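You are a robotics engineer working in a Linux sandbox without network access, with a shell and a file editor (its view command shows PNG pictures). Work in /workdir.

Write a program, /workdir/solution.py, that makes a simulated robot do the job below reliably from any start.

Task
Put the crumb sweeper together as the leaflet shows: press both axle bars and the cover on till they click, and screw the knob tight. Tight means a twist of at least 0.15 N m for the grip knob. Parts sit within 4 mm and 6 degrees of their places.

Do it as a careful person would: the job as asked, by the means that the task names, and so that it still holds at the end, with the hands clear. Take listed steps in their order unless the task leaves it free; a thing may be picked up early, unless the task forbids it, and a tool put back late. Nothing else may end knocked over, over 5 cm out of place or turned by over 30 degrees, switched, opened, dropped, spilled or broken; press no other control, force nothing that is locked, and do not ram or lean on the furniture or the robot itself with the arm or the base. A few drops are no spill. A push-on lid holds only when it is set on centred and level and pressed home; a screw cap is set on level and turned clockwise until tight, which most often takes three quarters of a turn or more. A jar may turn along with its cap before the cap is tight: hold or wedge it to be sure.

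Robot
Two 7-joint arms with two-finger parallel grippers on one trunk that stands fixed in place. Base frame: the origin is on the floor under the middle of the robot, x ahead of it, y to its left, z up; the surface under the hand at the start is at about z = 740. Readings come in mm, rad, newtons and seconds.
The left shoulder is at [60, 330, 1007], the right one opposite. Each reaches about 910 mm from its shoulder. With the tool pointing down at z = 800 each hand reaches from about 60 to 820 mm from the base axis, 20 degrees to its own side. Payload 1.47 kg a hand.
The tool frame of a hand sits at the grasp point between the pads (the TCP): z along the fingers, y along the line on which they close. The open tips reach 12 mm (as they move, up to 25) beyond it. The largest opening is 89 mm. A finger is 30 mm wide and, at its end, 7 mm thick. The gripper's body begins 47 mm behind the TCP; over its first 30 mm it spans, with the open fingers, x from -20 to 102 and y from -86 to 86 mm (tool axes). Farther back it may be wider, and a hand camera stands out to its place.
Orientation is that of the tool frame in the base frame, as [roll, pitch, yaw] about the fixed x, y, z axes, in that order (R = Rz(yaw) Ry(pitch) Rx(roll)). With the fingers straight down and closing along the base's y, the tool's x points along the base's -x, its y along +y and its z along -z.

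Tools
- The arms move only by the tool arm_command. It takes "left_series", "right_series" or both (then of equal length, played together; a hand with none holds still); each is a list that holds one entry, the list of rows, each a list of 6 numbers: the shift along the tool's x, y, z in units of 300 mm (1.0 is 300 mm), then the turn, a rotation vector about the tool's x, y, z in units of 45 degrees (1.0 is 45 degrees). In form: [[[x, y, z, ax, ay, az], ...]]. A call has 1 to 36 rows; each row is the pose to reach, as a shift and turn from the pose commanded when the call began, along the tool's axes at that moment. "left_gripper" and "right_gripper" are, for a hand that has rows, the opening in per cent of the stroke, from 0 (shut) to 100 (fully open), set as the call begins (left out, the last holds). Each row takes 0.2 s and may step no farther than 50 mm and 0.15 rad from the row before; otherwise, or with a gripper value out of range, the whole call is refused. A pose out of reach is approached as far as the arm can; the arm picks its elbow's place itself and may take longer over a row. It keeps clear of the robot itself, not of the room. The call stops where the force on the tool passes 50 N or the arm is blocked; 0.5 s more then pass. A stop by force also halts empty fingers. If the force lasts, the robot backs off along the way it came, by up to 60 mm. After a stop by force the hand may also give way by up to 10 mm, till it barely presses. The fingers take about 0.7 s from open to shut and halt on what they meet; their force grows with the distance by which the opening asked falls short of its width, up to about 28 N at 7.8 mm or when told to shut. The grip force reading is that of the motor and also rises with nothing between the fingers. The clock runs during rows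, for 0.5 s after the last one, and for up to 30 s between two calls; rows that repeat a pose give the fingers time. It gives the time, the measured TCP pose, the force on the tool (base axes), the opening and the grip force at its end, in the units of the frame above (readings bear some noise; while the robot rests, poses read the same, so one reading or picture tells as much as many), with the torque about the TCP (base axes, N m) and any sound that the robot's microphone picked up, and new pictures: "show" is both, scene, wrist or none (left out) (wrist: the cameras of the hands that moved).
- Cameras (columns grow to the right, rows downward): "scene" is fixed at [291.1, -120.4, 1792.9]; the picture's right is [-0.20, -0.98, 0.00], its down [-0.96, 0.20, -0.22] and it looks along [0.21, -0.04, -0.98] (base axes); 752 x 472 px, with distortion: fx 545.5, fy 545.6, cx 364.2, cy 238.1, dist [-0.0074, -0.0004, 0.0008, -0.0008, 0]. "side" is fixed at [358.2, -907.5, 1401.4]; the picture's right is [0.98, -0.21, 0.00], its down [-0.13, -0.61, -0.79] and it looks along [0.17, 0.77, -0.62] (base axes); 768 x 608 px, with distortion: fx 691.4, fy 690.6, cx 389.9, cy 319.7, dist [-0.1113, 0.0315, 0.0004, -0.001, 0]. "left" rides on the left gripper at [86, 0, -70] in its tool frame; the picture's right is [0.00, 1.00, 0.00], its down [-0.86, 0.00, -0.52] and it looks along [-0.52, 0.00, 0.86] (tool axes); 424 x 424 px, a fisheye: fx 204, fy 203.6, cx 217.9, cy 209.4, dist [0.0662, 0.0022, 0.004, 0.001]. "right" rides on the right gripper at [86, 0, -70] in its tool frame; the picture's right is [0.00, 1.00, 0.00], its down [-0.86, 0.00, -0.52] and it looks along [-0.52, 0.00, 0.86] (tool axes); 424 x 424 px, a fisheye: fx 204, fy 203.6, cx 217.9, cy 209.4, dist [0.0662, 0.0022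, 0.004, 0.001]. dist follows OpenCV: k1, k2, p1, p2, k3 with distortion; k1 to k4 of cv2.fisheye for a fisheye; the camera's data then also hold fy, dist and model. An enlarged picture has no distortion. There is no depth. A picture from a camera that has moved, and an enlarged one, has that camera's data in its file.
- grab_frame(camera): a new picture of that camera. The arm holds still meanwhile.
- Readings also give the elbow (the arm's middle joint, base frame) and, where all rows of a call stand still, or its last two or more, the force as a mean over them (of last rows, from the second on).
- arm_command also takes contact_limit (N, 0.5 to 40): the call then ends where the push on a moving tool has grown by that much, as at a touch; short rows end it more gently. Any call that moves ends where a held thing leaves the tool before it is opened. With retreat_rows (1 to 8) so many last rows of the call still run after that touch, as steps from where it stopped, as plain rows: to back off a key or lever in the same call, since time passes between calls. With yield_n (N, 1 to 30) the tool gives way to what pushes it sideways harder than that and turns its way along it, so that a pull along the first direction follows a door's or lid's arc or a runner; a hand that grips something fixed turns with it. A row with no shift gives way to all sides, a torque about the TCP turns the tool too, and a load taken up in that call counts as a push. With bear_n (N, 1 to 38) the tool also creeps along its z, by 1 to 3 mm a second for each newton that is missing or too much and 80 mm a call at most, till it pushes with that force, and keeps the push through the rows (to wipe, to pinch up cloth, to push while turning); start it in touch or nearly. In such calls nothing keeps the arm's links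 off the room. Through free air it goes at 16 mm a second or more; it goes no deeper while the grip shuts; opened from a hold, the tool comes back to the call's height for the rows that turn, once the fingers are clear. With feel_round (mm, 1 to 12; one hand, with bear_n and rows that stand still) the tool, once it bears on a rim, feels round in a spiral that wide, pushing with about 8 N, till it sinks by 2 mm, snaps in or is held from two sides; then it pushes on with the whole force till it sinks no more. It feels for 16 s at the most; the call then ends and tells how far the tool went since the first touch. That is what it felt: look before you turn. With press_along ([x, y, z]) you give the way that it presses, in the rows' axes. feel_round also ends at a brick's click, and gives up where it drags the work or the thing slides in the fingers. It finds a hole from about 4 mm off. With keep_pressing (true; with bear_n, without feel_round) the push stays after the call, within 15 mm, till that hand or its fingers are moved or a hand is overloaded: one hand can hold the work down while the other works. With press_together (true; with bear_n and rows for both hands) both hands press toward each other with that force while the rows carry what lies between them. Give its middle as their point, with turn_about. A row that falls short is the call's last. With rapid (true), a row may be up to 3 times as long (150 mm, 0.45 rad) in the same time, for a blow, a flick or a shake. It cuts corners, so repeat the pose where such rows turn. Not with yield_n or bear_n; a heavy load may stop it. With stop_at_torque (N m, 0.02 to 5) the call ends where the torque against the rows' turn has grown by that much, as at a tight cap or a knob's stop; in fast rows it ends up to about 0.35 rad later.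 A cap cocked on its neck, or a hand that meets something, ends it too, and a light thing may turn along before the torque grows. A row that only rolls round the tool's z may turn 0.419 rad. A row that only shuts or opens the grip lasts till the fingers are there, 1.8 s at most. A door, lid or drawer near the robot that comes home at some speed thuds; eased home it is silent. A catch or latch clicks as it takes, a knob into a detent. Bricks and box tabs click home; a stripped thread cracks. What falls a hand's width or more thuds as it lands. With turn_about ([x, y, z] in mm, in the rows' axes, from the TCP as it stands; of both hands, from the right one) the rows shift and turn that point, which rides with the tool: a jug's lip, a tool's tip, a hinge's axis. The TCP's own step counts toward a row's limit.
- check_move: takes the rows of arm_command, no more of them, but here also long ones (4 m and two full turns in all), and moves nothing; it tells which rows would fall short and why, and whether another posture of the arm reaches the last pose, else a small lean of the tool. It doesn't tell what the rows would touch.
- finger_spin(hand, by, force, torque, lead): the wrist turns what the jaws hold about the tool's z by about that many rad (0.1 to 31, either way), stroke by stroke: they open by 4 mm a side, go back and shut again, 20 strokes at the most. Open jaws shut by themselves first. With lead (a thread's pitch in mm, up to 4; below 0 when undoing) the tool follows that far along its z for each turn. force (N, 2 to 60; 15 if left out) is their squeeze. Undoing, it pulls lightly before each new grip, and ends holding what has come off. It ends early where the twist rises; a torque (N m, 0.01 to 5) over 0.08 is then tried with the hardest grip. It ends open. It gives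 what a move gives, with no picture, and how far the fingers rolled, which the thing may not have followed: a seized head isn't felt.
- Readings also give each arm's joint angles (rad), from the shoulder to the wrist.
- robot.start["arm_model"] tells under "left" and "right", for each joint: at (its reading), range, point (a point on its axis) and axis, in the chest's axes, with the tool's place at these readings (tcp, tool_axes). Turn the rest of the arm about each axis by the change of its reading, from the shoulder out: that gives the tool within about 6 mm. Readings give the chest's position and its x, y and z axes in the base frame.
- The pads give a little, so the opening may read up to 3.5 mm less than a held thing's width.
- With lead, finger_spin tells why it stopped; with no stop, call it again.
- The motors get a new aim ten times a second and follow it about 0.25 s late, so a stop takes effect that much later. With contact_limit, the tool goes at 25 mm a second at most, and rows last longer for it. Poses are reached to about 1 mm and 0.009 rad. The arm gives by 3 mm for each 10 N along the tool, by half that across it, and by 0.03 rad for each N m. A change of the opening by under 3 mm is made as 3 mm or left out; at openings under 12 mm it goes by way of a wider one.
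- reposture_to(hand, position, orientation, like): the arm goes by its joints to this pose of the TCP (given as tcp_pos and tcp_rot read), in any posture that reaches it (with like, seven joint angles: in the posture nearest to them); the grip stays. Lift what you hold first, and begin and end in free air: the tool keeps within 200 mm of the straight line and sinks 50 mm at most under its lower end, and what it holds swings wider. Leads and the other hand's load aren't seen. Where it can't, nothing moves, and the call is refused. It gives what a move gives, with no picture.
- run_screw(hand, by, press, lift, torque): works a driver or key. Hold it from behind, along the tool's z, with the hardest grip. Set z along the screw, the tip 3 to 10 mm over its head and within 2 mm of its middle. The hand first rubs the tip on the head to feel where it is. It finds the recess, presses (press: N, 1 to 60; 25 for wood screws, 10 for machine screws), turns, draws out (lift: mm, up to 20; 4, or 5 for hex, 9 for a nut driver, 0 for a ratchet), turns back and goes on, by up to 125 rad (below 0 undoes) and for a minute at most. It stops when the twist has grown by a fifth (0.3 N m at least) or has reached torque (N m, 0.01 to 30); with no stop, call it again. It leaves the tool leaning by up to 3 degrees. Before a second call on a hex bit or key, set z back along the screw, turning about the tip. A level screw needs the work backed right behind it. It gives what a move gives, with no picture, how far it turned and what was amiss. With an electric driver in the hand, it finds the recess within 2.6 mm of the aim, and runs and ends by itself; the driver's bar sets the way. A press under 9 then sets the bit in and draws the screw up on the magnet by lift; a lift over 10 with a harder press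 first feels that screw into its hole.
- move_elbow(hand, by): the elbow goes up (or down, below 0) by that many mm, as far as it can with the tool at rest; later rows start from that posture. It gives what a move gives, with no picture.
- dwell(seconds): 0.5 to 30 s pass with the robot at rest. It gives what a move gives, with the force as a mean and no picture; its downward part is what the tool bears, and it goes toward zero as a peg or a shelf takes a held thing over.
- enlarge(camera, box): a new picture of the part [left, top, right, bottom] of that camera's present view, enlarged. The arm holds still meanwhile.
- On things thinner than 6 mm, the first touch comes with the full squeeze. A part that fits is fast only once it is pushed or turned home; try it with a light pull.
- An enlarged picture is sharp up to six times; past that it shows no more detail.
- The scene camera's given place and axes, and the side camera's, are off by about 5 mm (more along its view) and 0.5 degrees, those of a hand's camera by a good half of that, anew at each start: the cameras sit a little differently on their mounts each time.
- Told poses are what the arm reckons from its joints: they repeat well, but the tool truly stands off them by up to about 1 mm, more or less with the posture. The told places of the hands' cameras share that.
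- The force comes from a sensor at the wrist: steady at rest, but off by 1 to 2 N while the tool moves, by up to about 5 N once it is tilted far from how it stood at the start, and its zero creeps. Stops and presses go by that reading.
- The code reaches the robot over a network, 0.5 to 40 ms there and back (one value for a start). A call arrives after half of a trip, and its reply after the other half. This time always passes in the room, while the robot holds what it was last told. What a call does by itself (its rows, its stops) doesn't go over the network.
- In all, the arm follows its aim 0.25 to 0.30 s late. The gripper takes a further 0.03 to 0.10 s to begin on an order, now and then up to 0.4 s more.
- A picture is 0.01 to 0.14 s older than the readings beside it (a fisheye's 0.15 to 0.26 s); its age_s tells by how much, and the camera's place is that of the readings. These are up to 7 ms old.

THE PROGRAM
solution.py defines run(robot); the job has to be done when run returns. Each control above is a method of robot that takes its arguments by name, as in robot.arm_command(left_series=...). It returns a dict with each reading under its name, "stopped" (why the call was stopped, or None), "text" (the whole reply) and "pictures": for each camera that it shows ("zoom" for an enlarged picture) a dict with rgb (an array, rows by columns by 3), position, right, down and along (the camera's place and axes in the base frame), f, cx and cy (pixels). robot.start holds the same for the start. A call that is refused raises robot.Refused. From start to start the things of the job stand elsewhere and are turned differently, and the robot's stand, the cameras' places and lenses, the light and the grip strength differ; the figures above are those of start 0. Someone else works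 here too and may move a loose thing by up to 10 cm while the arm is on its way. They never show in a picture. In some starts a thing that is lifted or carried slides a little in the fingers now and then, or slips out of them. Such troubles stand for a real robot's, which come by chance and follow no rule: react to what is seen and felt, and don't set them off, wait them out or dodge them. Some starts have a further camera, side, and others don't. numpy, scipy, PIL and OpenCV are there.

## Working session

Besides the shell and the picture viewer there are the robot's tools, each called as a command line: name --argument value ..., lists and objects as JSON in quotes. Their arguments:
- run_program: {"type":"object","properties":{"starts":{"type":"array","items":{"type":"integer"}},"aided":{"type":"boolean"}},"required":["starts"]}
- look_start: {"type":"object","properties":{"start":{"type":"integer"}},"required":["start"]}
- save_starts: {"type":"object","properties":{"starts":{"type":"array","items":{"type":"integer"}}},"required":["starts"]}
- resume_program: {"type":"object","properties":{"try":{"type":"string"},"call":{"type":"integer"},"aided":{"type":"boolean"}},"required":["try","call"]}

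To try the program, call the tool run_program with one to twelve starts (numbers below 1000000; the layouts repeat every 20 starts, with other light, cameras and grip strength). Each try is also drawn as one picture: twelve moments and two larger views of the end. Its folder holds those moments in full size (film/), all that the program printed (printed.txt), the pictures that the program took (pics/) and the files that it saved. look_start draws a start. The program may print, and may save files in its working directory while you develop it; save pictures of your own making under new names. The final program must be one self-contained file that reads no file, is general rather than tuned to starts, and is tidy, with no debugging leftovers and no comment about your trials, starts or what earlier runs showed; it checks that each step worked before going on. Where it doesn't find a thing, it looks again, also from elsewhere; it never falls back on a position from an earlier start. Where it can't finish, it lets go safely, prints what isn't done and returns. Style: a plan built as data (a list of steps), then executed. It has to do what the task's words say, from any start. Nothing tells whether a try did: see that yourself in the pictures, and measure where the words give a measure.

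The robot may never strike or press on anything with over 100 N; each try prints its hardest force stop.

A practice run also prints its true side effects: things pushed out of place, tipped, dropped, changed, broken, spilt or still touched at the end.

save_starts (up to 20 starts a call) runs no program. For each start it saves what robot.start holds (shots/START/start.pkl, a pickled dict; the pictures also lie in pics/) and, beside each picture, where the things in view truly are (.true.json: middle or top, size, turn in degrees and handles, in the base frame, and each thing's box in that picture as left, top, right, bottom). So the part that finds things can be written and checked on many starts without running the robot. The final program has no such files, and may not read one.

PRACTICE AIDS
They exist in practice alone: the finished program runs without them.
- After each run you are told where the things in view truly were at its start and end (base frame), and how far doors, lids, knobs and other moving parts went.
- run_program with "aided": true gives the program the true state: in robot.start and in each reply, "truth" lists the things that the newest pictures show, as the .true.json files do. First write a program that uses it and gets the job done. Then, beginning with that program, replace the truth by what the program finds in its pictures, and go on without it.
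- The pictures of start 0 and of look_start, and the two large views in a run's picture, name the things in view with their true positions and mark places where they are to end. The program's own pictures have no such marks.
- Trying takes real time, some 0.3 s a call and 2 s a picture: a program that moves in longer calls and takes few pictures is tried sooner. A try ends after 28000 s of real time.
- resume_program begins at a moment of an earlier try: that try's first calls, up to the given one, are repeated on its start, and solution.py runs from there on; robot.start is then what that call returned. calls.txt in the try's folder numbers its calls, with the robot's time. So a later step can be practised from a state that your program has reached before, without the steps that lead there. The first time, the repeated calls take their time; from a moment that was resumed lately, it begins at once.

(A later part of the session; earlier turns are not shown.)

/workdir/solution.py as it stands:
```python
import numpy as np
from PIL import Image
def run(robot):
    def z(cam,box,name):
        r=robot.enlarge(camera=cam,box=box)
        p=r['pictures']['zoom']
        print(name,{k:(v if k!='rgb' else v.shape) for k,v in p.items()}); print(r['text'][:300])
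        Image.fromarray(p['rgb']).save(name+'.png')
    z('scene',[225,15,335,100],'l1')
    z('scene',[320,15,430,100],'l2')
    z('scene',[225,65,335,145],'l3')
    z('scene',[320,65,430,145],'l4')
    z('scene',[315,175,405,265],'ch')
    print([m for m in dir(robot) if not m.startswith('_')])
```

View /workdir/v/leaf.png

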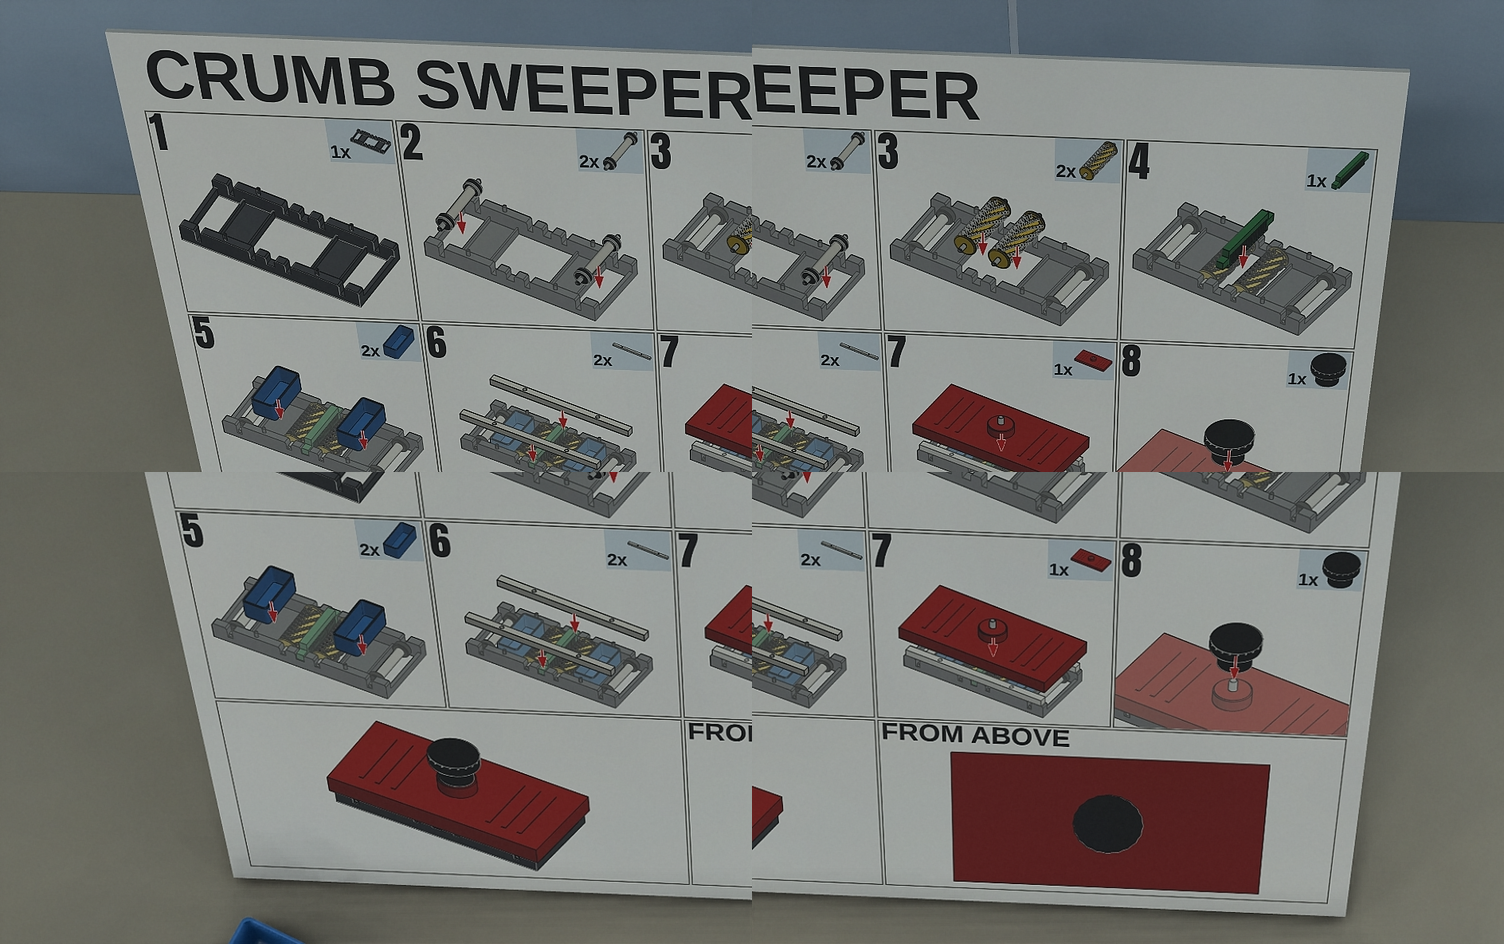

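View /workdir/runs/002_start7/ch.png

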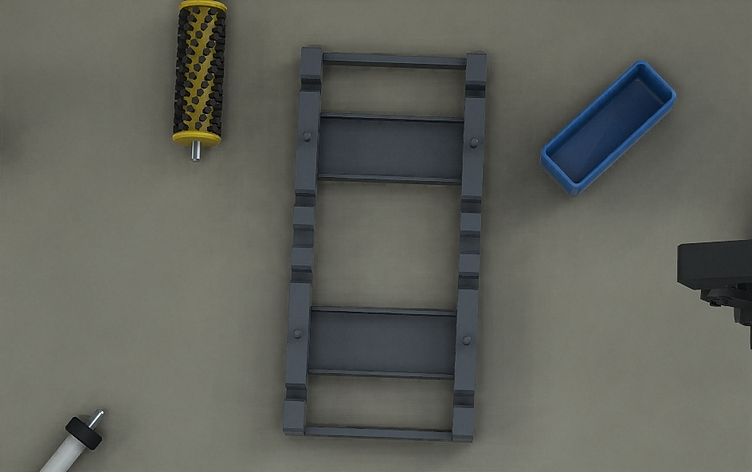

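```bash
cd /workdir; cat > devlib.py <<'E'
import numpy as np, math, pickle, json
from PIL import Image
from scipy.spatial.transform import Rotation as Rot
def down(yaw, lean=0.0):
    "tool x points along base direction yaw (deg)"
    a=math.radians(yaw); c,s=math.cos(a),math.sin(a)
    R=np.array([[c,s,0],[s,-c,0],[0,0,-1.]])
    return R@Rot.from_rotvec([0,math.radians(lean),0]).as_matrix()
class Arm:
    def __init__(s,robot,side):
        s.robot=robot; s.side=side; s.take(robot.start)
    def take(s,r):
        s.r=r
        if s.side+'_tcp_pos' in r:
            s.p=np.array(r[s.side+'_tcp_pos'],float); s.R=Rot.from_euler('xyz',r[s.side+'_tcp_rot']).as_matrix()
            s.F=np.array(r[s.side+'_contact_force']); s.T=np.array(r[s.side+'_torque']); s.open=r[s.side+'_opening']; s.q=r[s.side+'_joint angles']
        return r
    def cmd(s,rows,grip=None,**k):
        a={s.side+'_series':[[list(map(float,x)) for x in rows]]}
        if grip is not None: a[s.side+'_gripper']=float(grip)
        return s.take(s.robot.arm_command(**a,**k))
    def go(s,p,R=None,grip=None,step=40,hold=0,**k):
        R=s.R if R is None else R
        for _ in range(4):
            d=s.R.T@(np.array(p)-s.p); w=Rot.from_matrix(s.R.T@R).as_rotvec()
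            n=max(1,math.ceil(np.linalg.norm(d)/step),math.ceil(np.linalg.norm(w)/0.14))
            rows=[np.r_[d*i/n/300,w*i/n/(math.pi/4)] for i in range(1,n+1)]
            rows+= [rows[-1]]*hold
            r=s.cmd(rows[:36],grip,**k)
            if len(rows)<=36 or r['stopped']: return r
    def grip(s,mm,n=4):
        return s.cmd([[0]*6]*n,np.clip(mm/0.89,0,100))
    def state(s,t=''):
        print(t,s.side,'p',s.p,'rpy',s.r[s.side+'_tcp_rot'],'F',s.F,'T',s.T,'open',s.open,'gf',s.r[s.side+'_grasp_force'],'stop',s.r['stopped'],'t',s.r['time'])
def save(p,name):
    Image.fromarray(p['rgb']).save(name+'.png')
    pickle.dump(p,open(name+'.pkl','wb'))
def proj(c,P):
    P=np.atleast_2d(P)-c['position']
    x,y,z=P@c['right'],P@c['down'],P@c['along']
    m=c.get('model'); 
    if m=='fisheye':
        r=np.hypot(x,y)+1e-9; t=np.arctan2(r,z); k=c['dist']
        td=t*(1+k[0]*t**2+k[1]*t**4+k[2]*t**6+k[3]*t**8); x,y=x/r*td,y/r*td
    else:
        x,y=x/z,y/z
        if m=='radial':
            k1,k2,p1,p2,k3=c['dist']; r2=x*x+y*y; g=1+k1*r2+k2*r2**2+k3*r2**3
            x,y=x*g+2*p1*x*y+p2*(r2+2*x*x), y*g+p1*(r2+2*y*y)+2*p2*x*y
    return np.c_[c['f']*x+c['cx'],c.get('fy',c['f'])*y+c['cy']]
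def zoom_at(robot,cam,c,P,half):
    u,v=proj(c,P)[0]
    return robot.enlarge(camera=cam,box=[int(u-half),int(v-half),int(u+half),int(v+half)])['pictures']['zoom']
E
cat > e1.py <<'E'
def run(robot):
    L,Rr=Arm(robot,'left'),Arm(robot,'right')
    tr=robot.start['truth']
    print(tr)
    things=tr['things'] if isinstance(tr,dict) else tr
    side=robot.start['pictures']['side']
    L.go([300,500,1050]); Rr.go([300,-450,1050])
    for i,t in enumerate(things):
        if t['name']=='leaflet': continue
        try:
            save(zoom_at(robot,'side',side,t['centre'],55),f'side_{i}')
        except Exception as e: print(e)
    Rr.go([560,27,900],down(180)); Rr.state()
    r=robot.grab_frame(camera='right'); c=r['pictures']['right']; save(c,'h0'); print(r['text'])
    for h in (35,60,100):
        z=zoom_at(robot,'right',c,[510,27,754],h); save(z,f'hz{h}'); print({k:(v if k!='rgb' else v.shape) for k,v in z.items()})
    print({k:(v if k!='rgb' else v.shape) for k,v in c.items()})
    z=robot.enlarge(camera='right',box=[100,100,300,200])['pictures']['zoom']; save(z,'hzw'); print({k:(v if k!='rgb' else v.shape) for k,v in z.items()})
E
cat devlib.py e1.py > solution.py
```

```text
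(no output)
```

run_program --starts '[7]' --aided true

```text
start 7: the program ran to its end; ended at 15 s after 20 calls; force stops 0; side effects: none; picture: runs/003_start7/film.png
truly, at the start (base frame, mm): sweeper chassis middle [510.0, 27.0, 754.0], turned 180.0 degrees; wheel axle middle [386.0, 189.0, 749.0], turned -126.0 degrees; brush roller middle [593.0, 123.0, 752.0], turned -90.0 degrees; crumb pan middle [690.0, 283.0, 752.0], turned -25.0 degrees; wheel axle middle [581.0, 251.0, 749.0], turned -52.0 degrees; brush roller middle [439.0, 368.0, 752.0], turned -141.0 degrees; crumb pan middle [571.0, -81.0, 752.0], turned 45.0 degrees; brush comb middle [566.0, 378.0, 751.0], turned 53.0 degrees; axle bar middle [377.0, -17.0, 745.0], turned -89.0 degrees; axle bar middle [319.0, 10.0, 745.0], turned -90.0 degrees; sweeper cover middle [589.0, -239.0, 762.0], turned 157.0 degrees; grip knob middle [340.0, -212.0, 757.0], turned 92.0 degrees
truly, at the end (base frame, mm): sweeper chassis middle [510.0, 27.0, 754.0], turned 180.0 degrees; wheel axle middle [386.0, 189.0, 749.0], turned -126.0 degrees; brush roller middle [593.0, 123.0, 752.0], turned -90.0 degrees; crumb pan middle [690.0, 283.0, 752.0], turned -25.0 degrees; wheel axle middle [581.0, 251.0, 749.0], turned -52.0 degrees; brush roller middle [439.0, 368.0, 752.0], turned -141.0 degrees; crumb pan middle [571.0, -81.0, 752.0], turned 45.0 degrees; brush comb middle [566.0, 378.0, 751.0], turned 53.0 degrees; axle bar middle [377.0, -17.0, 745.0], turned -89.0 degrees; axle bar middle [319.0, 10.0, 745.0], turned -90.0 degrees; sweeper cover middle [589.0, -239.0, 762.0], turned 157.0 degrees; grip knob middle [340.0, -212.0, 757.0], turned 92.0 degrees; leaflet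 middle [835.0, 109.0, 873.0], turned -91.0 degrees
t': 0, 'foot_top_z': [740.0, 758.0]}, {'name': 'brush roller', 'centre': [439.0, 368.0, 752.0], 'size': [24.0, 90.0, 24.0], 'yaw': -141.0, 'tilt': 0, 'foot_top_z': [740.0, 764.0]}, {'name': 'crumb pan', 'centre': [571.0, -81.0, 752.0], 'size': [27.0, 70.0, 24.0], 'yaw': 45.0, 'tilt': 0, 'foot_top_z': [740.0, 764.0]}, {'name': 'brush comb', 'centre': [566.0, 378.0, 751.0], 'size': [8.0, 90.0, 23.0], 'yaw': 53.0, 'tilt': 0, 'foot_top_z': [740.0, 763.0]}, {'name': 'axle bar', 'centre': [377.0, -17.0, 745.0], 'size': [186.0, 10.0, 10.0], 'yaw': -89.0, 'tilt': 0, 'foot_top_z': [740.0, 750.0]}, {'name': 'axle bar', 'centre': [319.0, 10.0, 745.0], 'size': [186.0, 10.0, 10.0], 'yaw': -90.0, 'tilt': 0, 'foot_top_z': [740.0, 750.0]}, {'name': 'sweeper cover', 'centre': [589.0, -239.0, 762.0], 'size': [199.0, 99.0, 44.0], 'yaw': 157.0, 'tilt': 0, 'foot_top_z': [740.0, 784.0]}, {'name': 'grip knob', 'centre': [340.0, -212.0, 757.0], 'size': [44.0, 44.0, 35.0], 'yaw': 92.0, 'tilt': 0, 'foot_top_z': [740.0, 775.0]}]
 right p [560.1  25.7 900.7] rpy [3.142, 0.002, -3.141] F [ 0.   0.2 -0.2] T [-0.03  0.   -0.01] open 88.8 gf 0.1 stop None t 14.4
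taken
{'position': array([473.1,  25.5, 970.6]), 'right': array([-1.0e-04,  1.0e+00, -2.3e-03]), 'down': array([0.8551, 0.0013, 0.5183]), 'along': array([ 0.5183, -0.0019, -0.8551]), 'f': 1070.3, 'cx': 205.1, 'cy': 649.5, 'age_s': 0.203, 'rgb': (424, 424, 3)}
{'position': array([473.1,  25.5, 970.6]), 'right': array([-2.0e-04,  1.0e+00, -2.4e-03]), 'down': array([0.8552, 0.0014, 0.5182]), 'along': array([ 0.5182, -0.002 , -0.8552]), 'f': 601.1, 'cx': 207.7, 'cy': 475.4, 'age_s': 0.207, 'rgb': (424, 424, 3)}
{'position': array([473.1,  25.5, 970.5]), 'right': array([-2.0e-04,  1.0e+00, -2.4e-03]), 'down': array([0.8553, 0.0014, 0.5181]), 'along': array([ 0.5181, -0.002 , -0.8553]), 'f': 315.6, 'cx': 209.1, 'cy': 381.7, 'age_s': 0.201, 'rgb': (424, 424, 3)}
{'position': array([473.1,  25.6, 970.7]), 'right': array([-3.e-04,  1.e+00, -2.e-03]), 'down': array([0.855 , 0.0013, 0.5186]), 'along': array([ 0.5186, -0.0016, -0.855 ]), 'f': 204.0, 'cx': 217.9, 'cy': 209.4, 'fy': 203.6, 'dist': array([0.0662, 0.0022, 0.004 , 0.001 ]), 'model': 'fisheye', 'age_s': 0.199, 'rgb': (424, 424, 3)}
{'position': array([473.1,  25.5, 970.5]), 'right': array([-2.0e-04,  1.0e+00, -2.4e-03]), 'down': array([0.8553, 0.0014, 0.518 ]), 'along': array([ 0.518 , -0.002 , -0.8553]), 'f': 367.8, 'cx': 255.3, 'cy': 339.1, 'age_s': 0.198, 'rgb': (424, 424, 3)}
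```

```bash
cd /workdir; cat > mont.py <<'E'
import sys
from PIL import Image, ImageDraw
def mont(files,out,cols,scale=1.0):
    ims=[Image.open(f).convert('RGB') for f in files]
    ims=[i.resize((int(i.width*scale),int(i.height*scale)),Image.LANCZOS) for i in ims]
    w=max(i.width for i in ims); h=max(i.height for i in ims)
    W=Image.new('RGB',(w*cols,h*((len(ims)+cols-1)//cols)))
    for k,i in enumerate(ims):
        ImageDraw.Draw(i).text((3,3),files[k].split('/')[-1],fill=(255,255,0))
        W.paste(i,((k%cols)*w,(k//cols)*h))
    W.save(out)
if __name__=='__main__':
    mont(sys.argv[4:],sys.argv[1],int(sys.argv[2]),float(sys.argv[3]))
E
R=runs/003_start7; python3 mont.py v/a.png 3 1 $R/h0.png $R/hz35.png $R/hz60.png $R/hz100.png $R/hzw.png; python3 mont.py v/b.png 2 1 $R/side_{0,1,2,7,8,10}.png;  python3 mont.py v/c.png 2 1 $R/side_{6,11}.png
```

```text
(no output)
```

View /workdir/v/a.png

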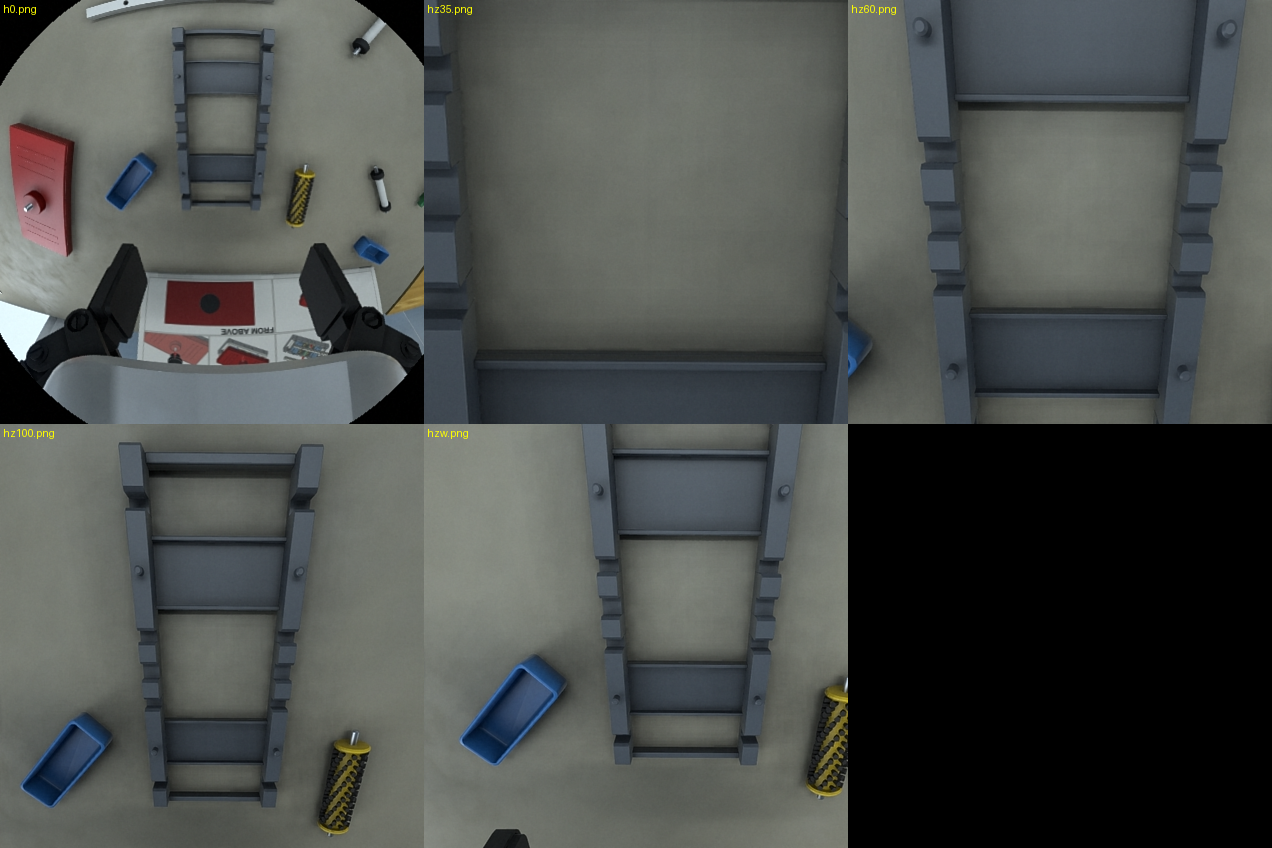

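View /workdir/v/b.png

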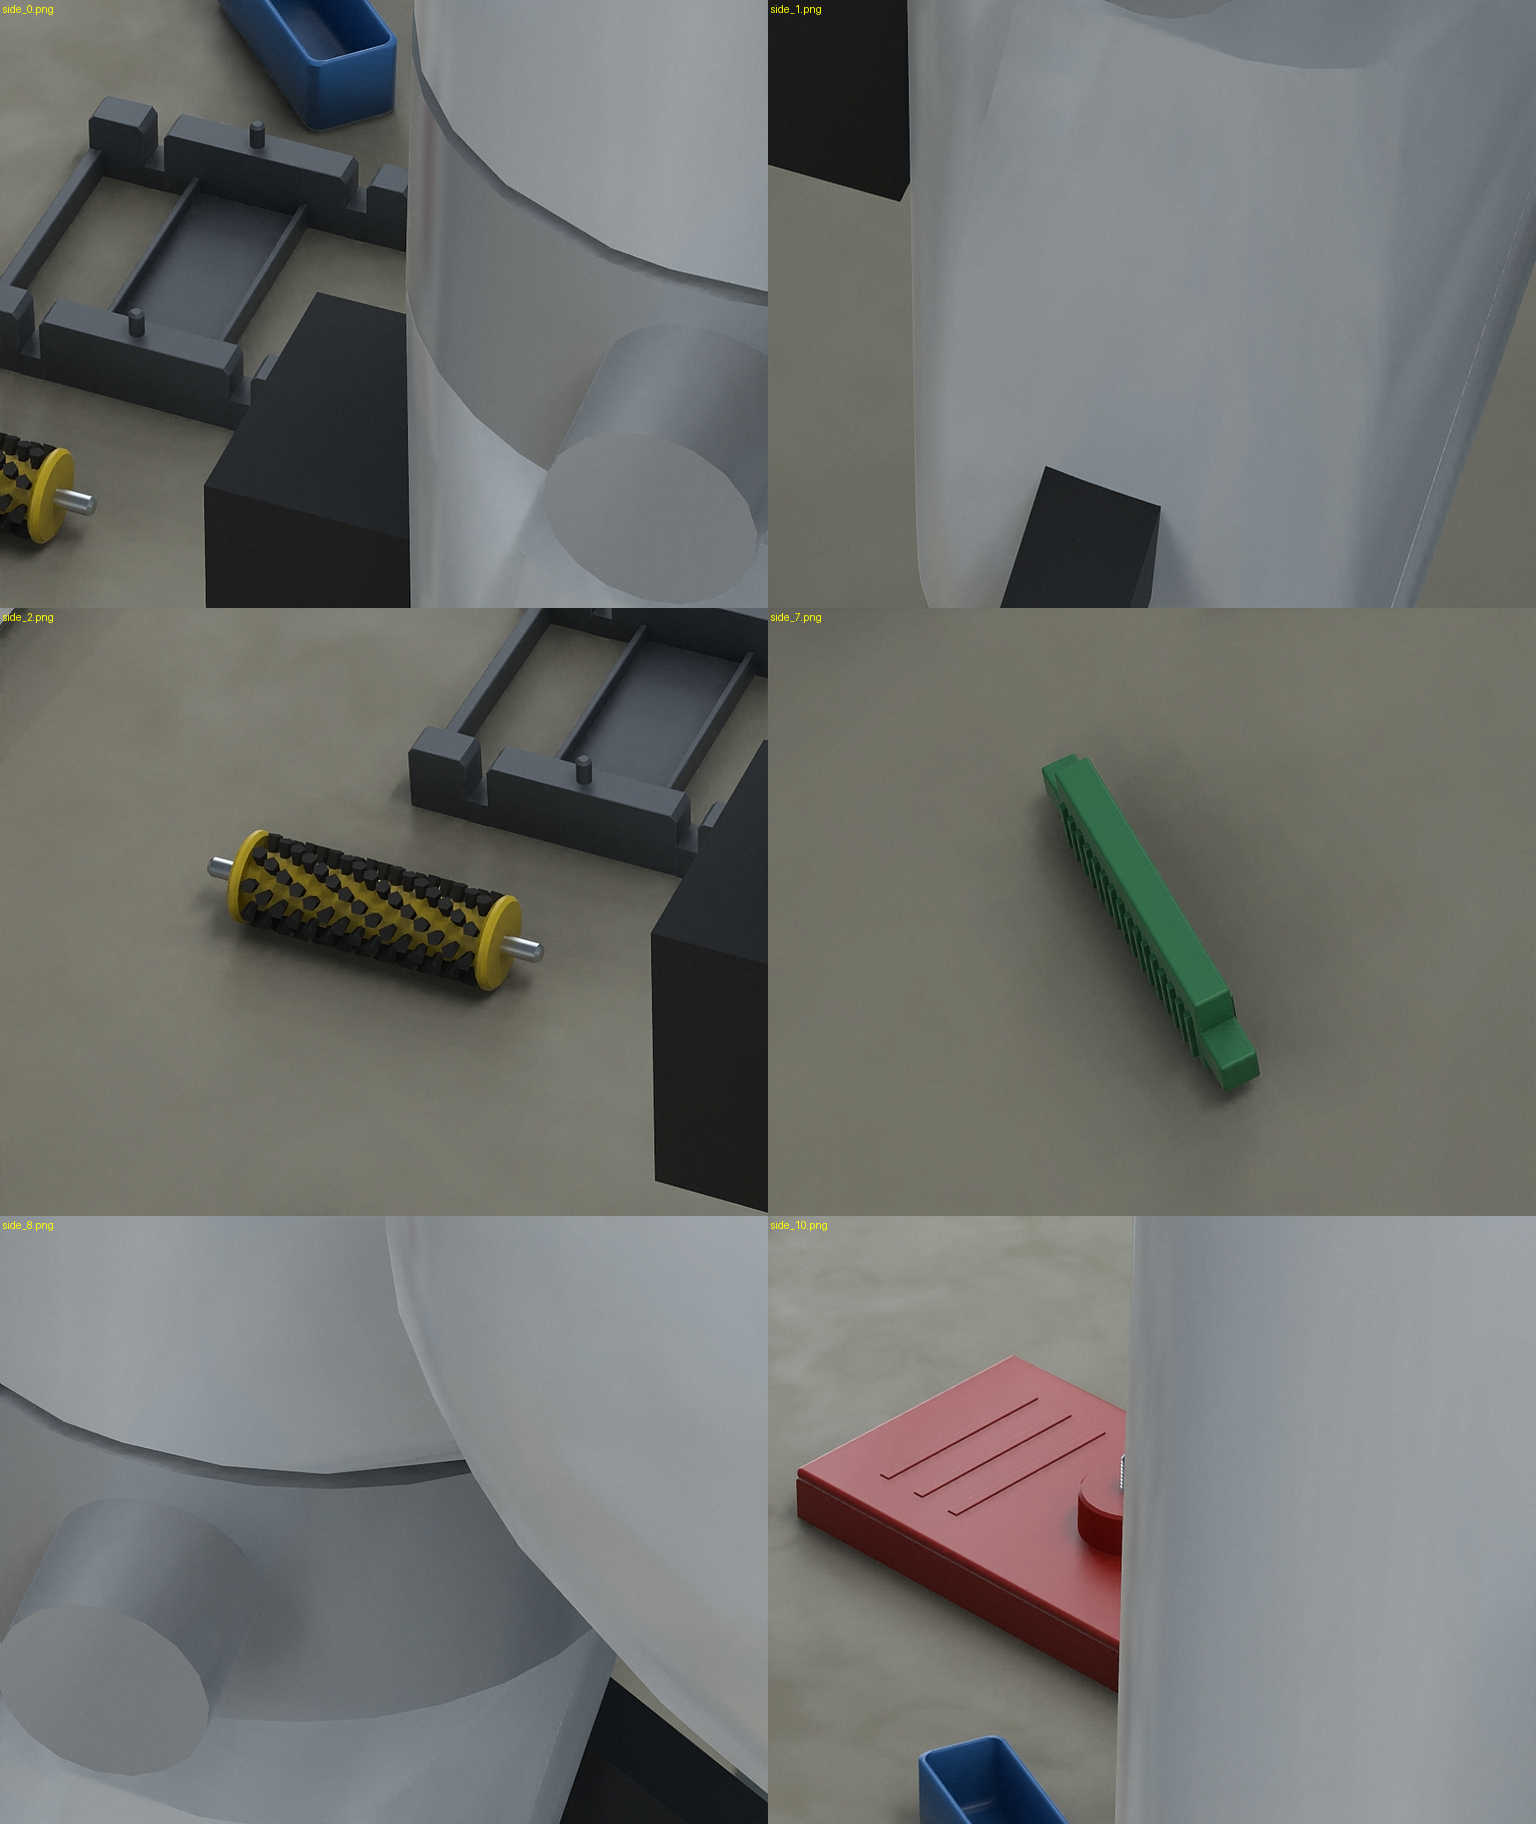

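```bash
cd /workdir; cat >> devlib.py <<'E'
CAM=np.array([86,0,-70.])
def view(robot,A,P,yaw,elev,D,size,name,lean=0):
    "camera at distance D from P, elev degrees off vertical, on the +x side of the tool"
    R=down(yaw,lean); a=math.radians(yaw); e=math.radians(elev)
    C=np.array(P)+D*np.array([math.cos(a)*math.sin(e),math.sin(a)*math.sin(e),math.cos(e)])
    p=C-R@CAM
    if p[2]<815: print('low',name,p)
    z=max(A.p[2],p[2],850)
    A.go([p[0],p[1],z],R); A.go(p,R,hold=3)
    c=dict(position=A.p+A.R@CAM,right=A.R@[0,1,0],down=A.R@[-.856,0,-.517],along=A.R@[-.517,0,.856],f=204,cx=217.9,cy=209.4,model='fisheye',dist=[0.066,0,0,0])
    z=zoom_at(robot,A.side,c,P,max(35,size/2/D*204))
    z['tcp']=A.p.copy(); z['R']=A.R.copy(); z['q']=A.q
    save(z,name)
    print(name,np.round(A.p-p,1),np.round(A.q,2))
E
cat > e1.py <<'E'
def run(robot):
    L,Rr=Arm(robot,'left'),Arm(robot,'right')
    th=robot.start['truth']
    L.go([300,500,1050]); 
    for nm,P,size,yaws in [('ch',[510,27,754],230,[180,90,0,-90]),('bar',[377,-17,745],120,[180,90]),('pan',[571,-81,752],90,[135,45]),('cov',[589,-239,762],230,[157,67]),('knob',[340,-212,757],60,[90])]:
        for y in yaws:
            if y==-90: continue
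            view(robot,Rr,P,y,0,190 if size>200 else 140,size,f'{nm}_{y}_top')
            view(robot,Rr,P,y,45,230 if size>200 else 200,size,f'{nm}_{y}_45')
        Rr.go(Rr.p+[0,0,50]);Rr.go(Rr.p,down(90))
    Rr.go([350,-450,1000],down(180))
    for nm,P,size,yaws in [('ax',[386,189,749],110,[144,54]),('rol',[593,123,752],110,[180,90]),('comb',[566,378,751],110,[143,53])]:
        for y in yaws:
            view(robot,L,P,y,0,140,size,f'{nm}_{y}_top')
            view(robot,L,P,y,45,200,size,f'{nm}_{y}_45')
E
cat devlib.py e1.py > solution.py
```

```text
(no output)
```

run_program --starts '[7]' --aided true

```text
start 7: the program crashed; ended at 6 s after 4 calls; force stops 0; side effects: none; picture: runs/004_start7/film.png
truly, at the start (base frame, mm): sweeper chassis middle [510.0, 27.0, 754.0], turned 180.0 degrees; wheel axle middle [386.0, 189.0, 749.0], turned -126.0 degrees; brush roller middle [593.0, 123.0, 752.0], turned -90.0 degrees; crumb pan middle [690.0, 283.0, 752.0], turned -25.0 degrees; wheel axle middle [581.0, 251.0, 749.0], turned -52.0 degrees; brush roller middle [439.0, 368.0, 752.0], turned -141.0 degrees; crumb pan middle [571.0, -81.0, 752.0], turned 45.0 degrees; brush comb middle [566.0, 378.0, 751.0], turned 53.0 degrees; axle bar middle [377.0, -17.0, 745.0], turned -89.0 degrees; axle bar middle [319.0, 10.0, 745.0], turned -90.0 degrees; sweeper cover middle [589.0, -239.0, 762.0], turned 157.0 degrees; grip knob middle [340.0, -212.0, 757.0], turned 92.0 degrees
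truly, at the end (base frame, mm): sweeper chassis middle [510.0, 27.0, 754.0], turned 180.0 degrees; wheel axle middle [386.0, 189.0, 749.0], turned -126.0 degrees; brush roller middle [593.0, 123.0, 752.0], turned -90.0 degrees; crumb pan middle [690.0, 283.0, 752.0], turned -25.0 degrees; wheel axle middle [581.0, 251.0, 749.0], turned -52.0 degrees; brush roller middle [439.0, 368.0, 752.0], turned -141.0 degrees; crumb pan middle [571.0, -81.0, 752.0], turned 45.0 degrees; brush comb middle [566.0, 378.0, 751.0], turned 53.0 degrees; axle bar middle [377.0, -17.0, 745.0], turned -89.0 degrees; axle bar middle [319.0, 10.0, 745.0], turned -90.0 degrees; sweeper cover middle [589.0, -239.0, 762.0], turned 157.0 degrees; grip knob middle [340.0, -212.0, 757.0], turned 92.0 degrees; leaflet middle [835.0, 109.0, 873.0], turned -91.0 degrees
Traceback (most recent call last):
  File "solution.py", line 75, in run
    view(robot,Rr,P,y,0,190 if size>200 else 140,size,f'{nm}_{y}_top')
    ~~~~^^^^^^^^^^^^^^^^^^^^^^^^^^^^^^^^^^^^^^^^^^^^^^^^^^^^^^^^^^^^^^
  File "solution.py", line 64, in view
    z=zoom_at(robot,A.side,c,P,max(35,size/2/D*204))
  File "solution.py", line 53, in zoom_at
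    return robot.enlarge(camera=cam,box=[int(u-half),int(v-half),int(u+half),int(v+half)])['pictures']['zoom']
           ~~~~~~~~~~~~~^^^^^^^^^^^^^^^^^^^^^^^^^^^^^^^^^^^^^^^^^^^^^^^^^^^^^^^^^^^^^^^^^^
Refused: -26 is not a number from 0 to 424
```

```bash
cd /workdir; python3 - <<'E'
s=open('devlib.py').read()
s=s.replace("box=[int(u-half),int(v-half),int(u+half),int(v+half)])","box=[max(0,int(u-half)),max(0,int(v-half)),min(W,int(u+half)),min(H,int(v+half))])")
s=s.replace("    u,v=proj(c,P)[0]\n","    u,v=proj(c,P)[0]; W,H={'scene':(752,472),'side':(768,608)}.get(cam,(424,424))\n")
s=s.replace("max(35,size/2/D*204))","max(35,math.atan(size/2/D)*204*0.85))")
open('devlib.py','w').write(s)
E
cat devlib.py e1.py > solution.py
```

```text
(no output)
```

run_program --starts '[7]' --aided true

```text
start 7: the program ran to its end; ended at 131 s after 108 calls; force stops 0; side effects: none; picture: runs/005_start7/film.png
truly, at the start (base frame, mm): sweeper chassis middle [510.0, 27.0, 754.0], turned 180.0 degrees; wheel axle middle [386.0, 189.0, 749.0], turned -126.0 degrees; brush roller middle [593.0, 123.0, 752.0], turned -90.0 degrees; crumb pan middle [690.0, 283.0, 752.0], turned -25.0 degrees; wheel axle middle [581.0, 251.0, 749.0], turned -52.0 degrees; brush roller middle [439.0, 368.0, 752.0], turned -141.0 degrees; crumb pan middle [571.0, -81.0, 752.0], turned 45.0 degrees; brush comb middle [566.0, 378.0, 751.0], turned 53.0 degrees; axle bar middle [377.0, -17.0, 745.0], turned -89.0 degrees; axle bar middle [319.0, 10.0, 745.0], turned -90.0 degrees; sweeper cover middle [589.0, -239.0, 762.0], turned 157.0 degrees; grip knob middle [340.0, -212.0, 757.0], turned 92.0 degrees
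truly, at the end (base frame, mm): sweeper chassis middle [510.0, 27.0, 754.0], turned 180.0 degrees; wheel axle middle [386.0, 189.0, 749.0], turned -126.0 degrees; brush roller middle [593.0, 123.0, 752.0], turned -90.0 degrees; crumb pan middle [690.0, 283.0, 752.0], turned -25.0 degrees; wheel axle middle [581.0, 251.0, 749.0], turned -52.0 degrees; brush roller middle [439.0, 368.0, 752.0], turned -141.0 degrees; crumb pan middle [571.0, -81.0, 752.0], turned 45.0 degrees; brush comb middle [566.0, 378.0, 751.0], turned 53.0 degrees; axle bar middle [377.0, -17.0, 745.0], turned -89.0 degrees; axle bar middle [319.0, 10.0, 745.0], turned -90.0 degrees; sweeper cover middle [589.0, -239.0, 762.0], turned 157.0 degrees; grip knob middle [340.0, -212.0, 757.0], turned 92.0 degrees; leaflet middle [835.0, 109.0, 873.0], turned -91.0 degrees; white dish middle [585.0, 795.0, 748.0], turned -90.0 degrees
ch_180_top [ 0.  -0.1 -1.2] [ 1.13  0.87 -0.86  1.31  0.65  1.25 -2.89]
ch_180_45 [0.6 0.1 0.1] [ 1.67  0.53 -1.    1.99  0.55  0.92 -2.76]
ch_90_top [0.1 0.5 0.5] [ 1.61  0.74 -1.29  1.9   0.79  1.14 -1.56]
ch_90_45 [-0.5 -0.4  1. ] [ 1.48  0.96 -1.07  1.45  0.86  1.24 -1.26]
ch_0_top [ 0.2 -0.5  0. ] [ 1.95  0.95 -1.49  1.94  0.99  1.3   0.13]
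ch_0_45 [ 0.9 -0.8 -1.3] [ 1.32  1.11 -1.23  1.36  1.04  1.37  0.1 ]
bar_180_top [ 0.  -0.6  0.3] [ 1.55  0.57 -0.97  2.04  0.63  0.86 -2.91]
bar_180_45 [-0.4  0.5 -0.1] [ 2.15  0.2  -1.26  2.45  0.32  0.65 -2.51]
bar_90_top [-0.8  0.5 -0.5] [ 2.17  0.43 -1.51  2.49  0.65  0.74 -1.43]
bar_90_45 [ 0.1  0.7 -0.5] [ 1.94  0.62 -1.15  2.12  0.75  0.89 -1.23]
pan_135_top [ 0.3 -1.5 -0.8] [ 0.97  0.81 -0.86  1.6   0.68  1.06 -2.44]
pan_135_45 [ 0.6 -0.7 -0.2] [ 1.32  0.67 -0.91  1.84  0.64  0.96 -2.22]
pan_45_top [ 0.   0.3 -0.5] [ 1.54  0.75 -1.27  2.09  0.87  1.01 -0.99]
pan_45_45 [-0.8 -0.3 -0. ] [ 1.2   0.98 -1.05  1.48  0.89  1.2  -0.78]
cov_157_top [ 0.1 -0.6  0.2] [ 0.71  0.73 -0.84  1.5   0.57  1.17 -2.97]
cov_157_45 [ 0.2 -0.   0.2] [ 1.26  0.32 -1.04  2.17  0.38  0.84 -2.76]
cov_67_top [-0.2  0.3 -0.4] [ 1.2   0.57 -1.31  2.04  0.65  1.05 -1.61]
cov_67_45 [0.2 0.4 0.4] [ 1.1   0.8  -1.07  1.68  0.78  1.14 -1.35]
knob_90_top [-0.8  0.1  0.3] [ 2.37  0.65 -2.14  2.83  0.74  0.85 -2.  ]
knob_90_45 [-0.4  0.7 -0.2] [ 2.46  0.66 -1.86  2.66  0.86  0.91 -1.65]
ax_144_top [ 0.  -0.1 -0.5] [ 2.27 -0.63 -1.78  2.29 -0.83  0.89 -2.74]
ax_144_45 [0.2 0.1 0.8] [ 1.5  -0.73 -1.23  2.75 -0.9   0.92 -2.74]
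ax_54_top [ 0.8 44.5 17.3] [ 2.18 -2.02 -1.21  2.59 -1.51  2.14 -3.06]
ax_54_45 [-82.1 -69.9  17.2] [ 2.19 -2.01 -1.21  2.58 -1.51  2.14 -3.06]
rol_180_top [-0.4  0.1 -0.2] [ 2.77 -1.57 -1.39  1.25 -1.63  1.74 -2.27]
rol_180_45 [-1.1 -0.3 -0.1] [ 2.45 -1.64 -1.37  1.91 -1.57  1.79 -1.94]
rol_90_top [-16.2  26.1  20.3] [ 2.69 -1.57 -1.36  1.62 -1.56  1.78 -3.06]
rol_90_45 [ -16.1 -115.3   18.9] [ 2.69 -1.57 -1.36  1.62 -1.56  1.78 -3.06]
comb_143_top [-2.3 -6.9 13.6] [ 2.21 -1.62 -1.34  1.68 -1.6   1.8  -3.06]
comb_143_45 [ 24.  -21.5  14.5] [ 1.85 -1.68 -1.31  2.02 -1.56  1.86 -3.06]
comb_53_top [31.5 80.5 15.9] [ 1.85 -1.68 -1.31  2.02 -1.56  1.86 -3.06]
comb_53_45 [-53.7 -32.5  14.5] [ 1.85 -1.68 -1.31  2.02 -1.56  1.86 -3.06]
```

```bash
cd /workdir; R=runs/005_start7; python3 mont.py v/a.png 3 1.2 $R/ch_*png; python3 mont.py v/b.png 4 1 $R/bar_*png $R/pan*png $R/cov*png;  python3 mont.py v/c.png 4 1 $R/knob*png $R/ax_144*png $R/rol_180*png $R/comb_143*png
```

```text
(no output)
```

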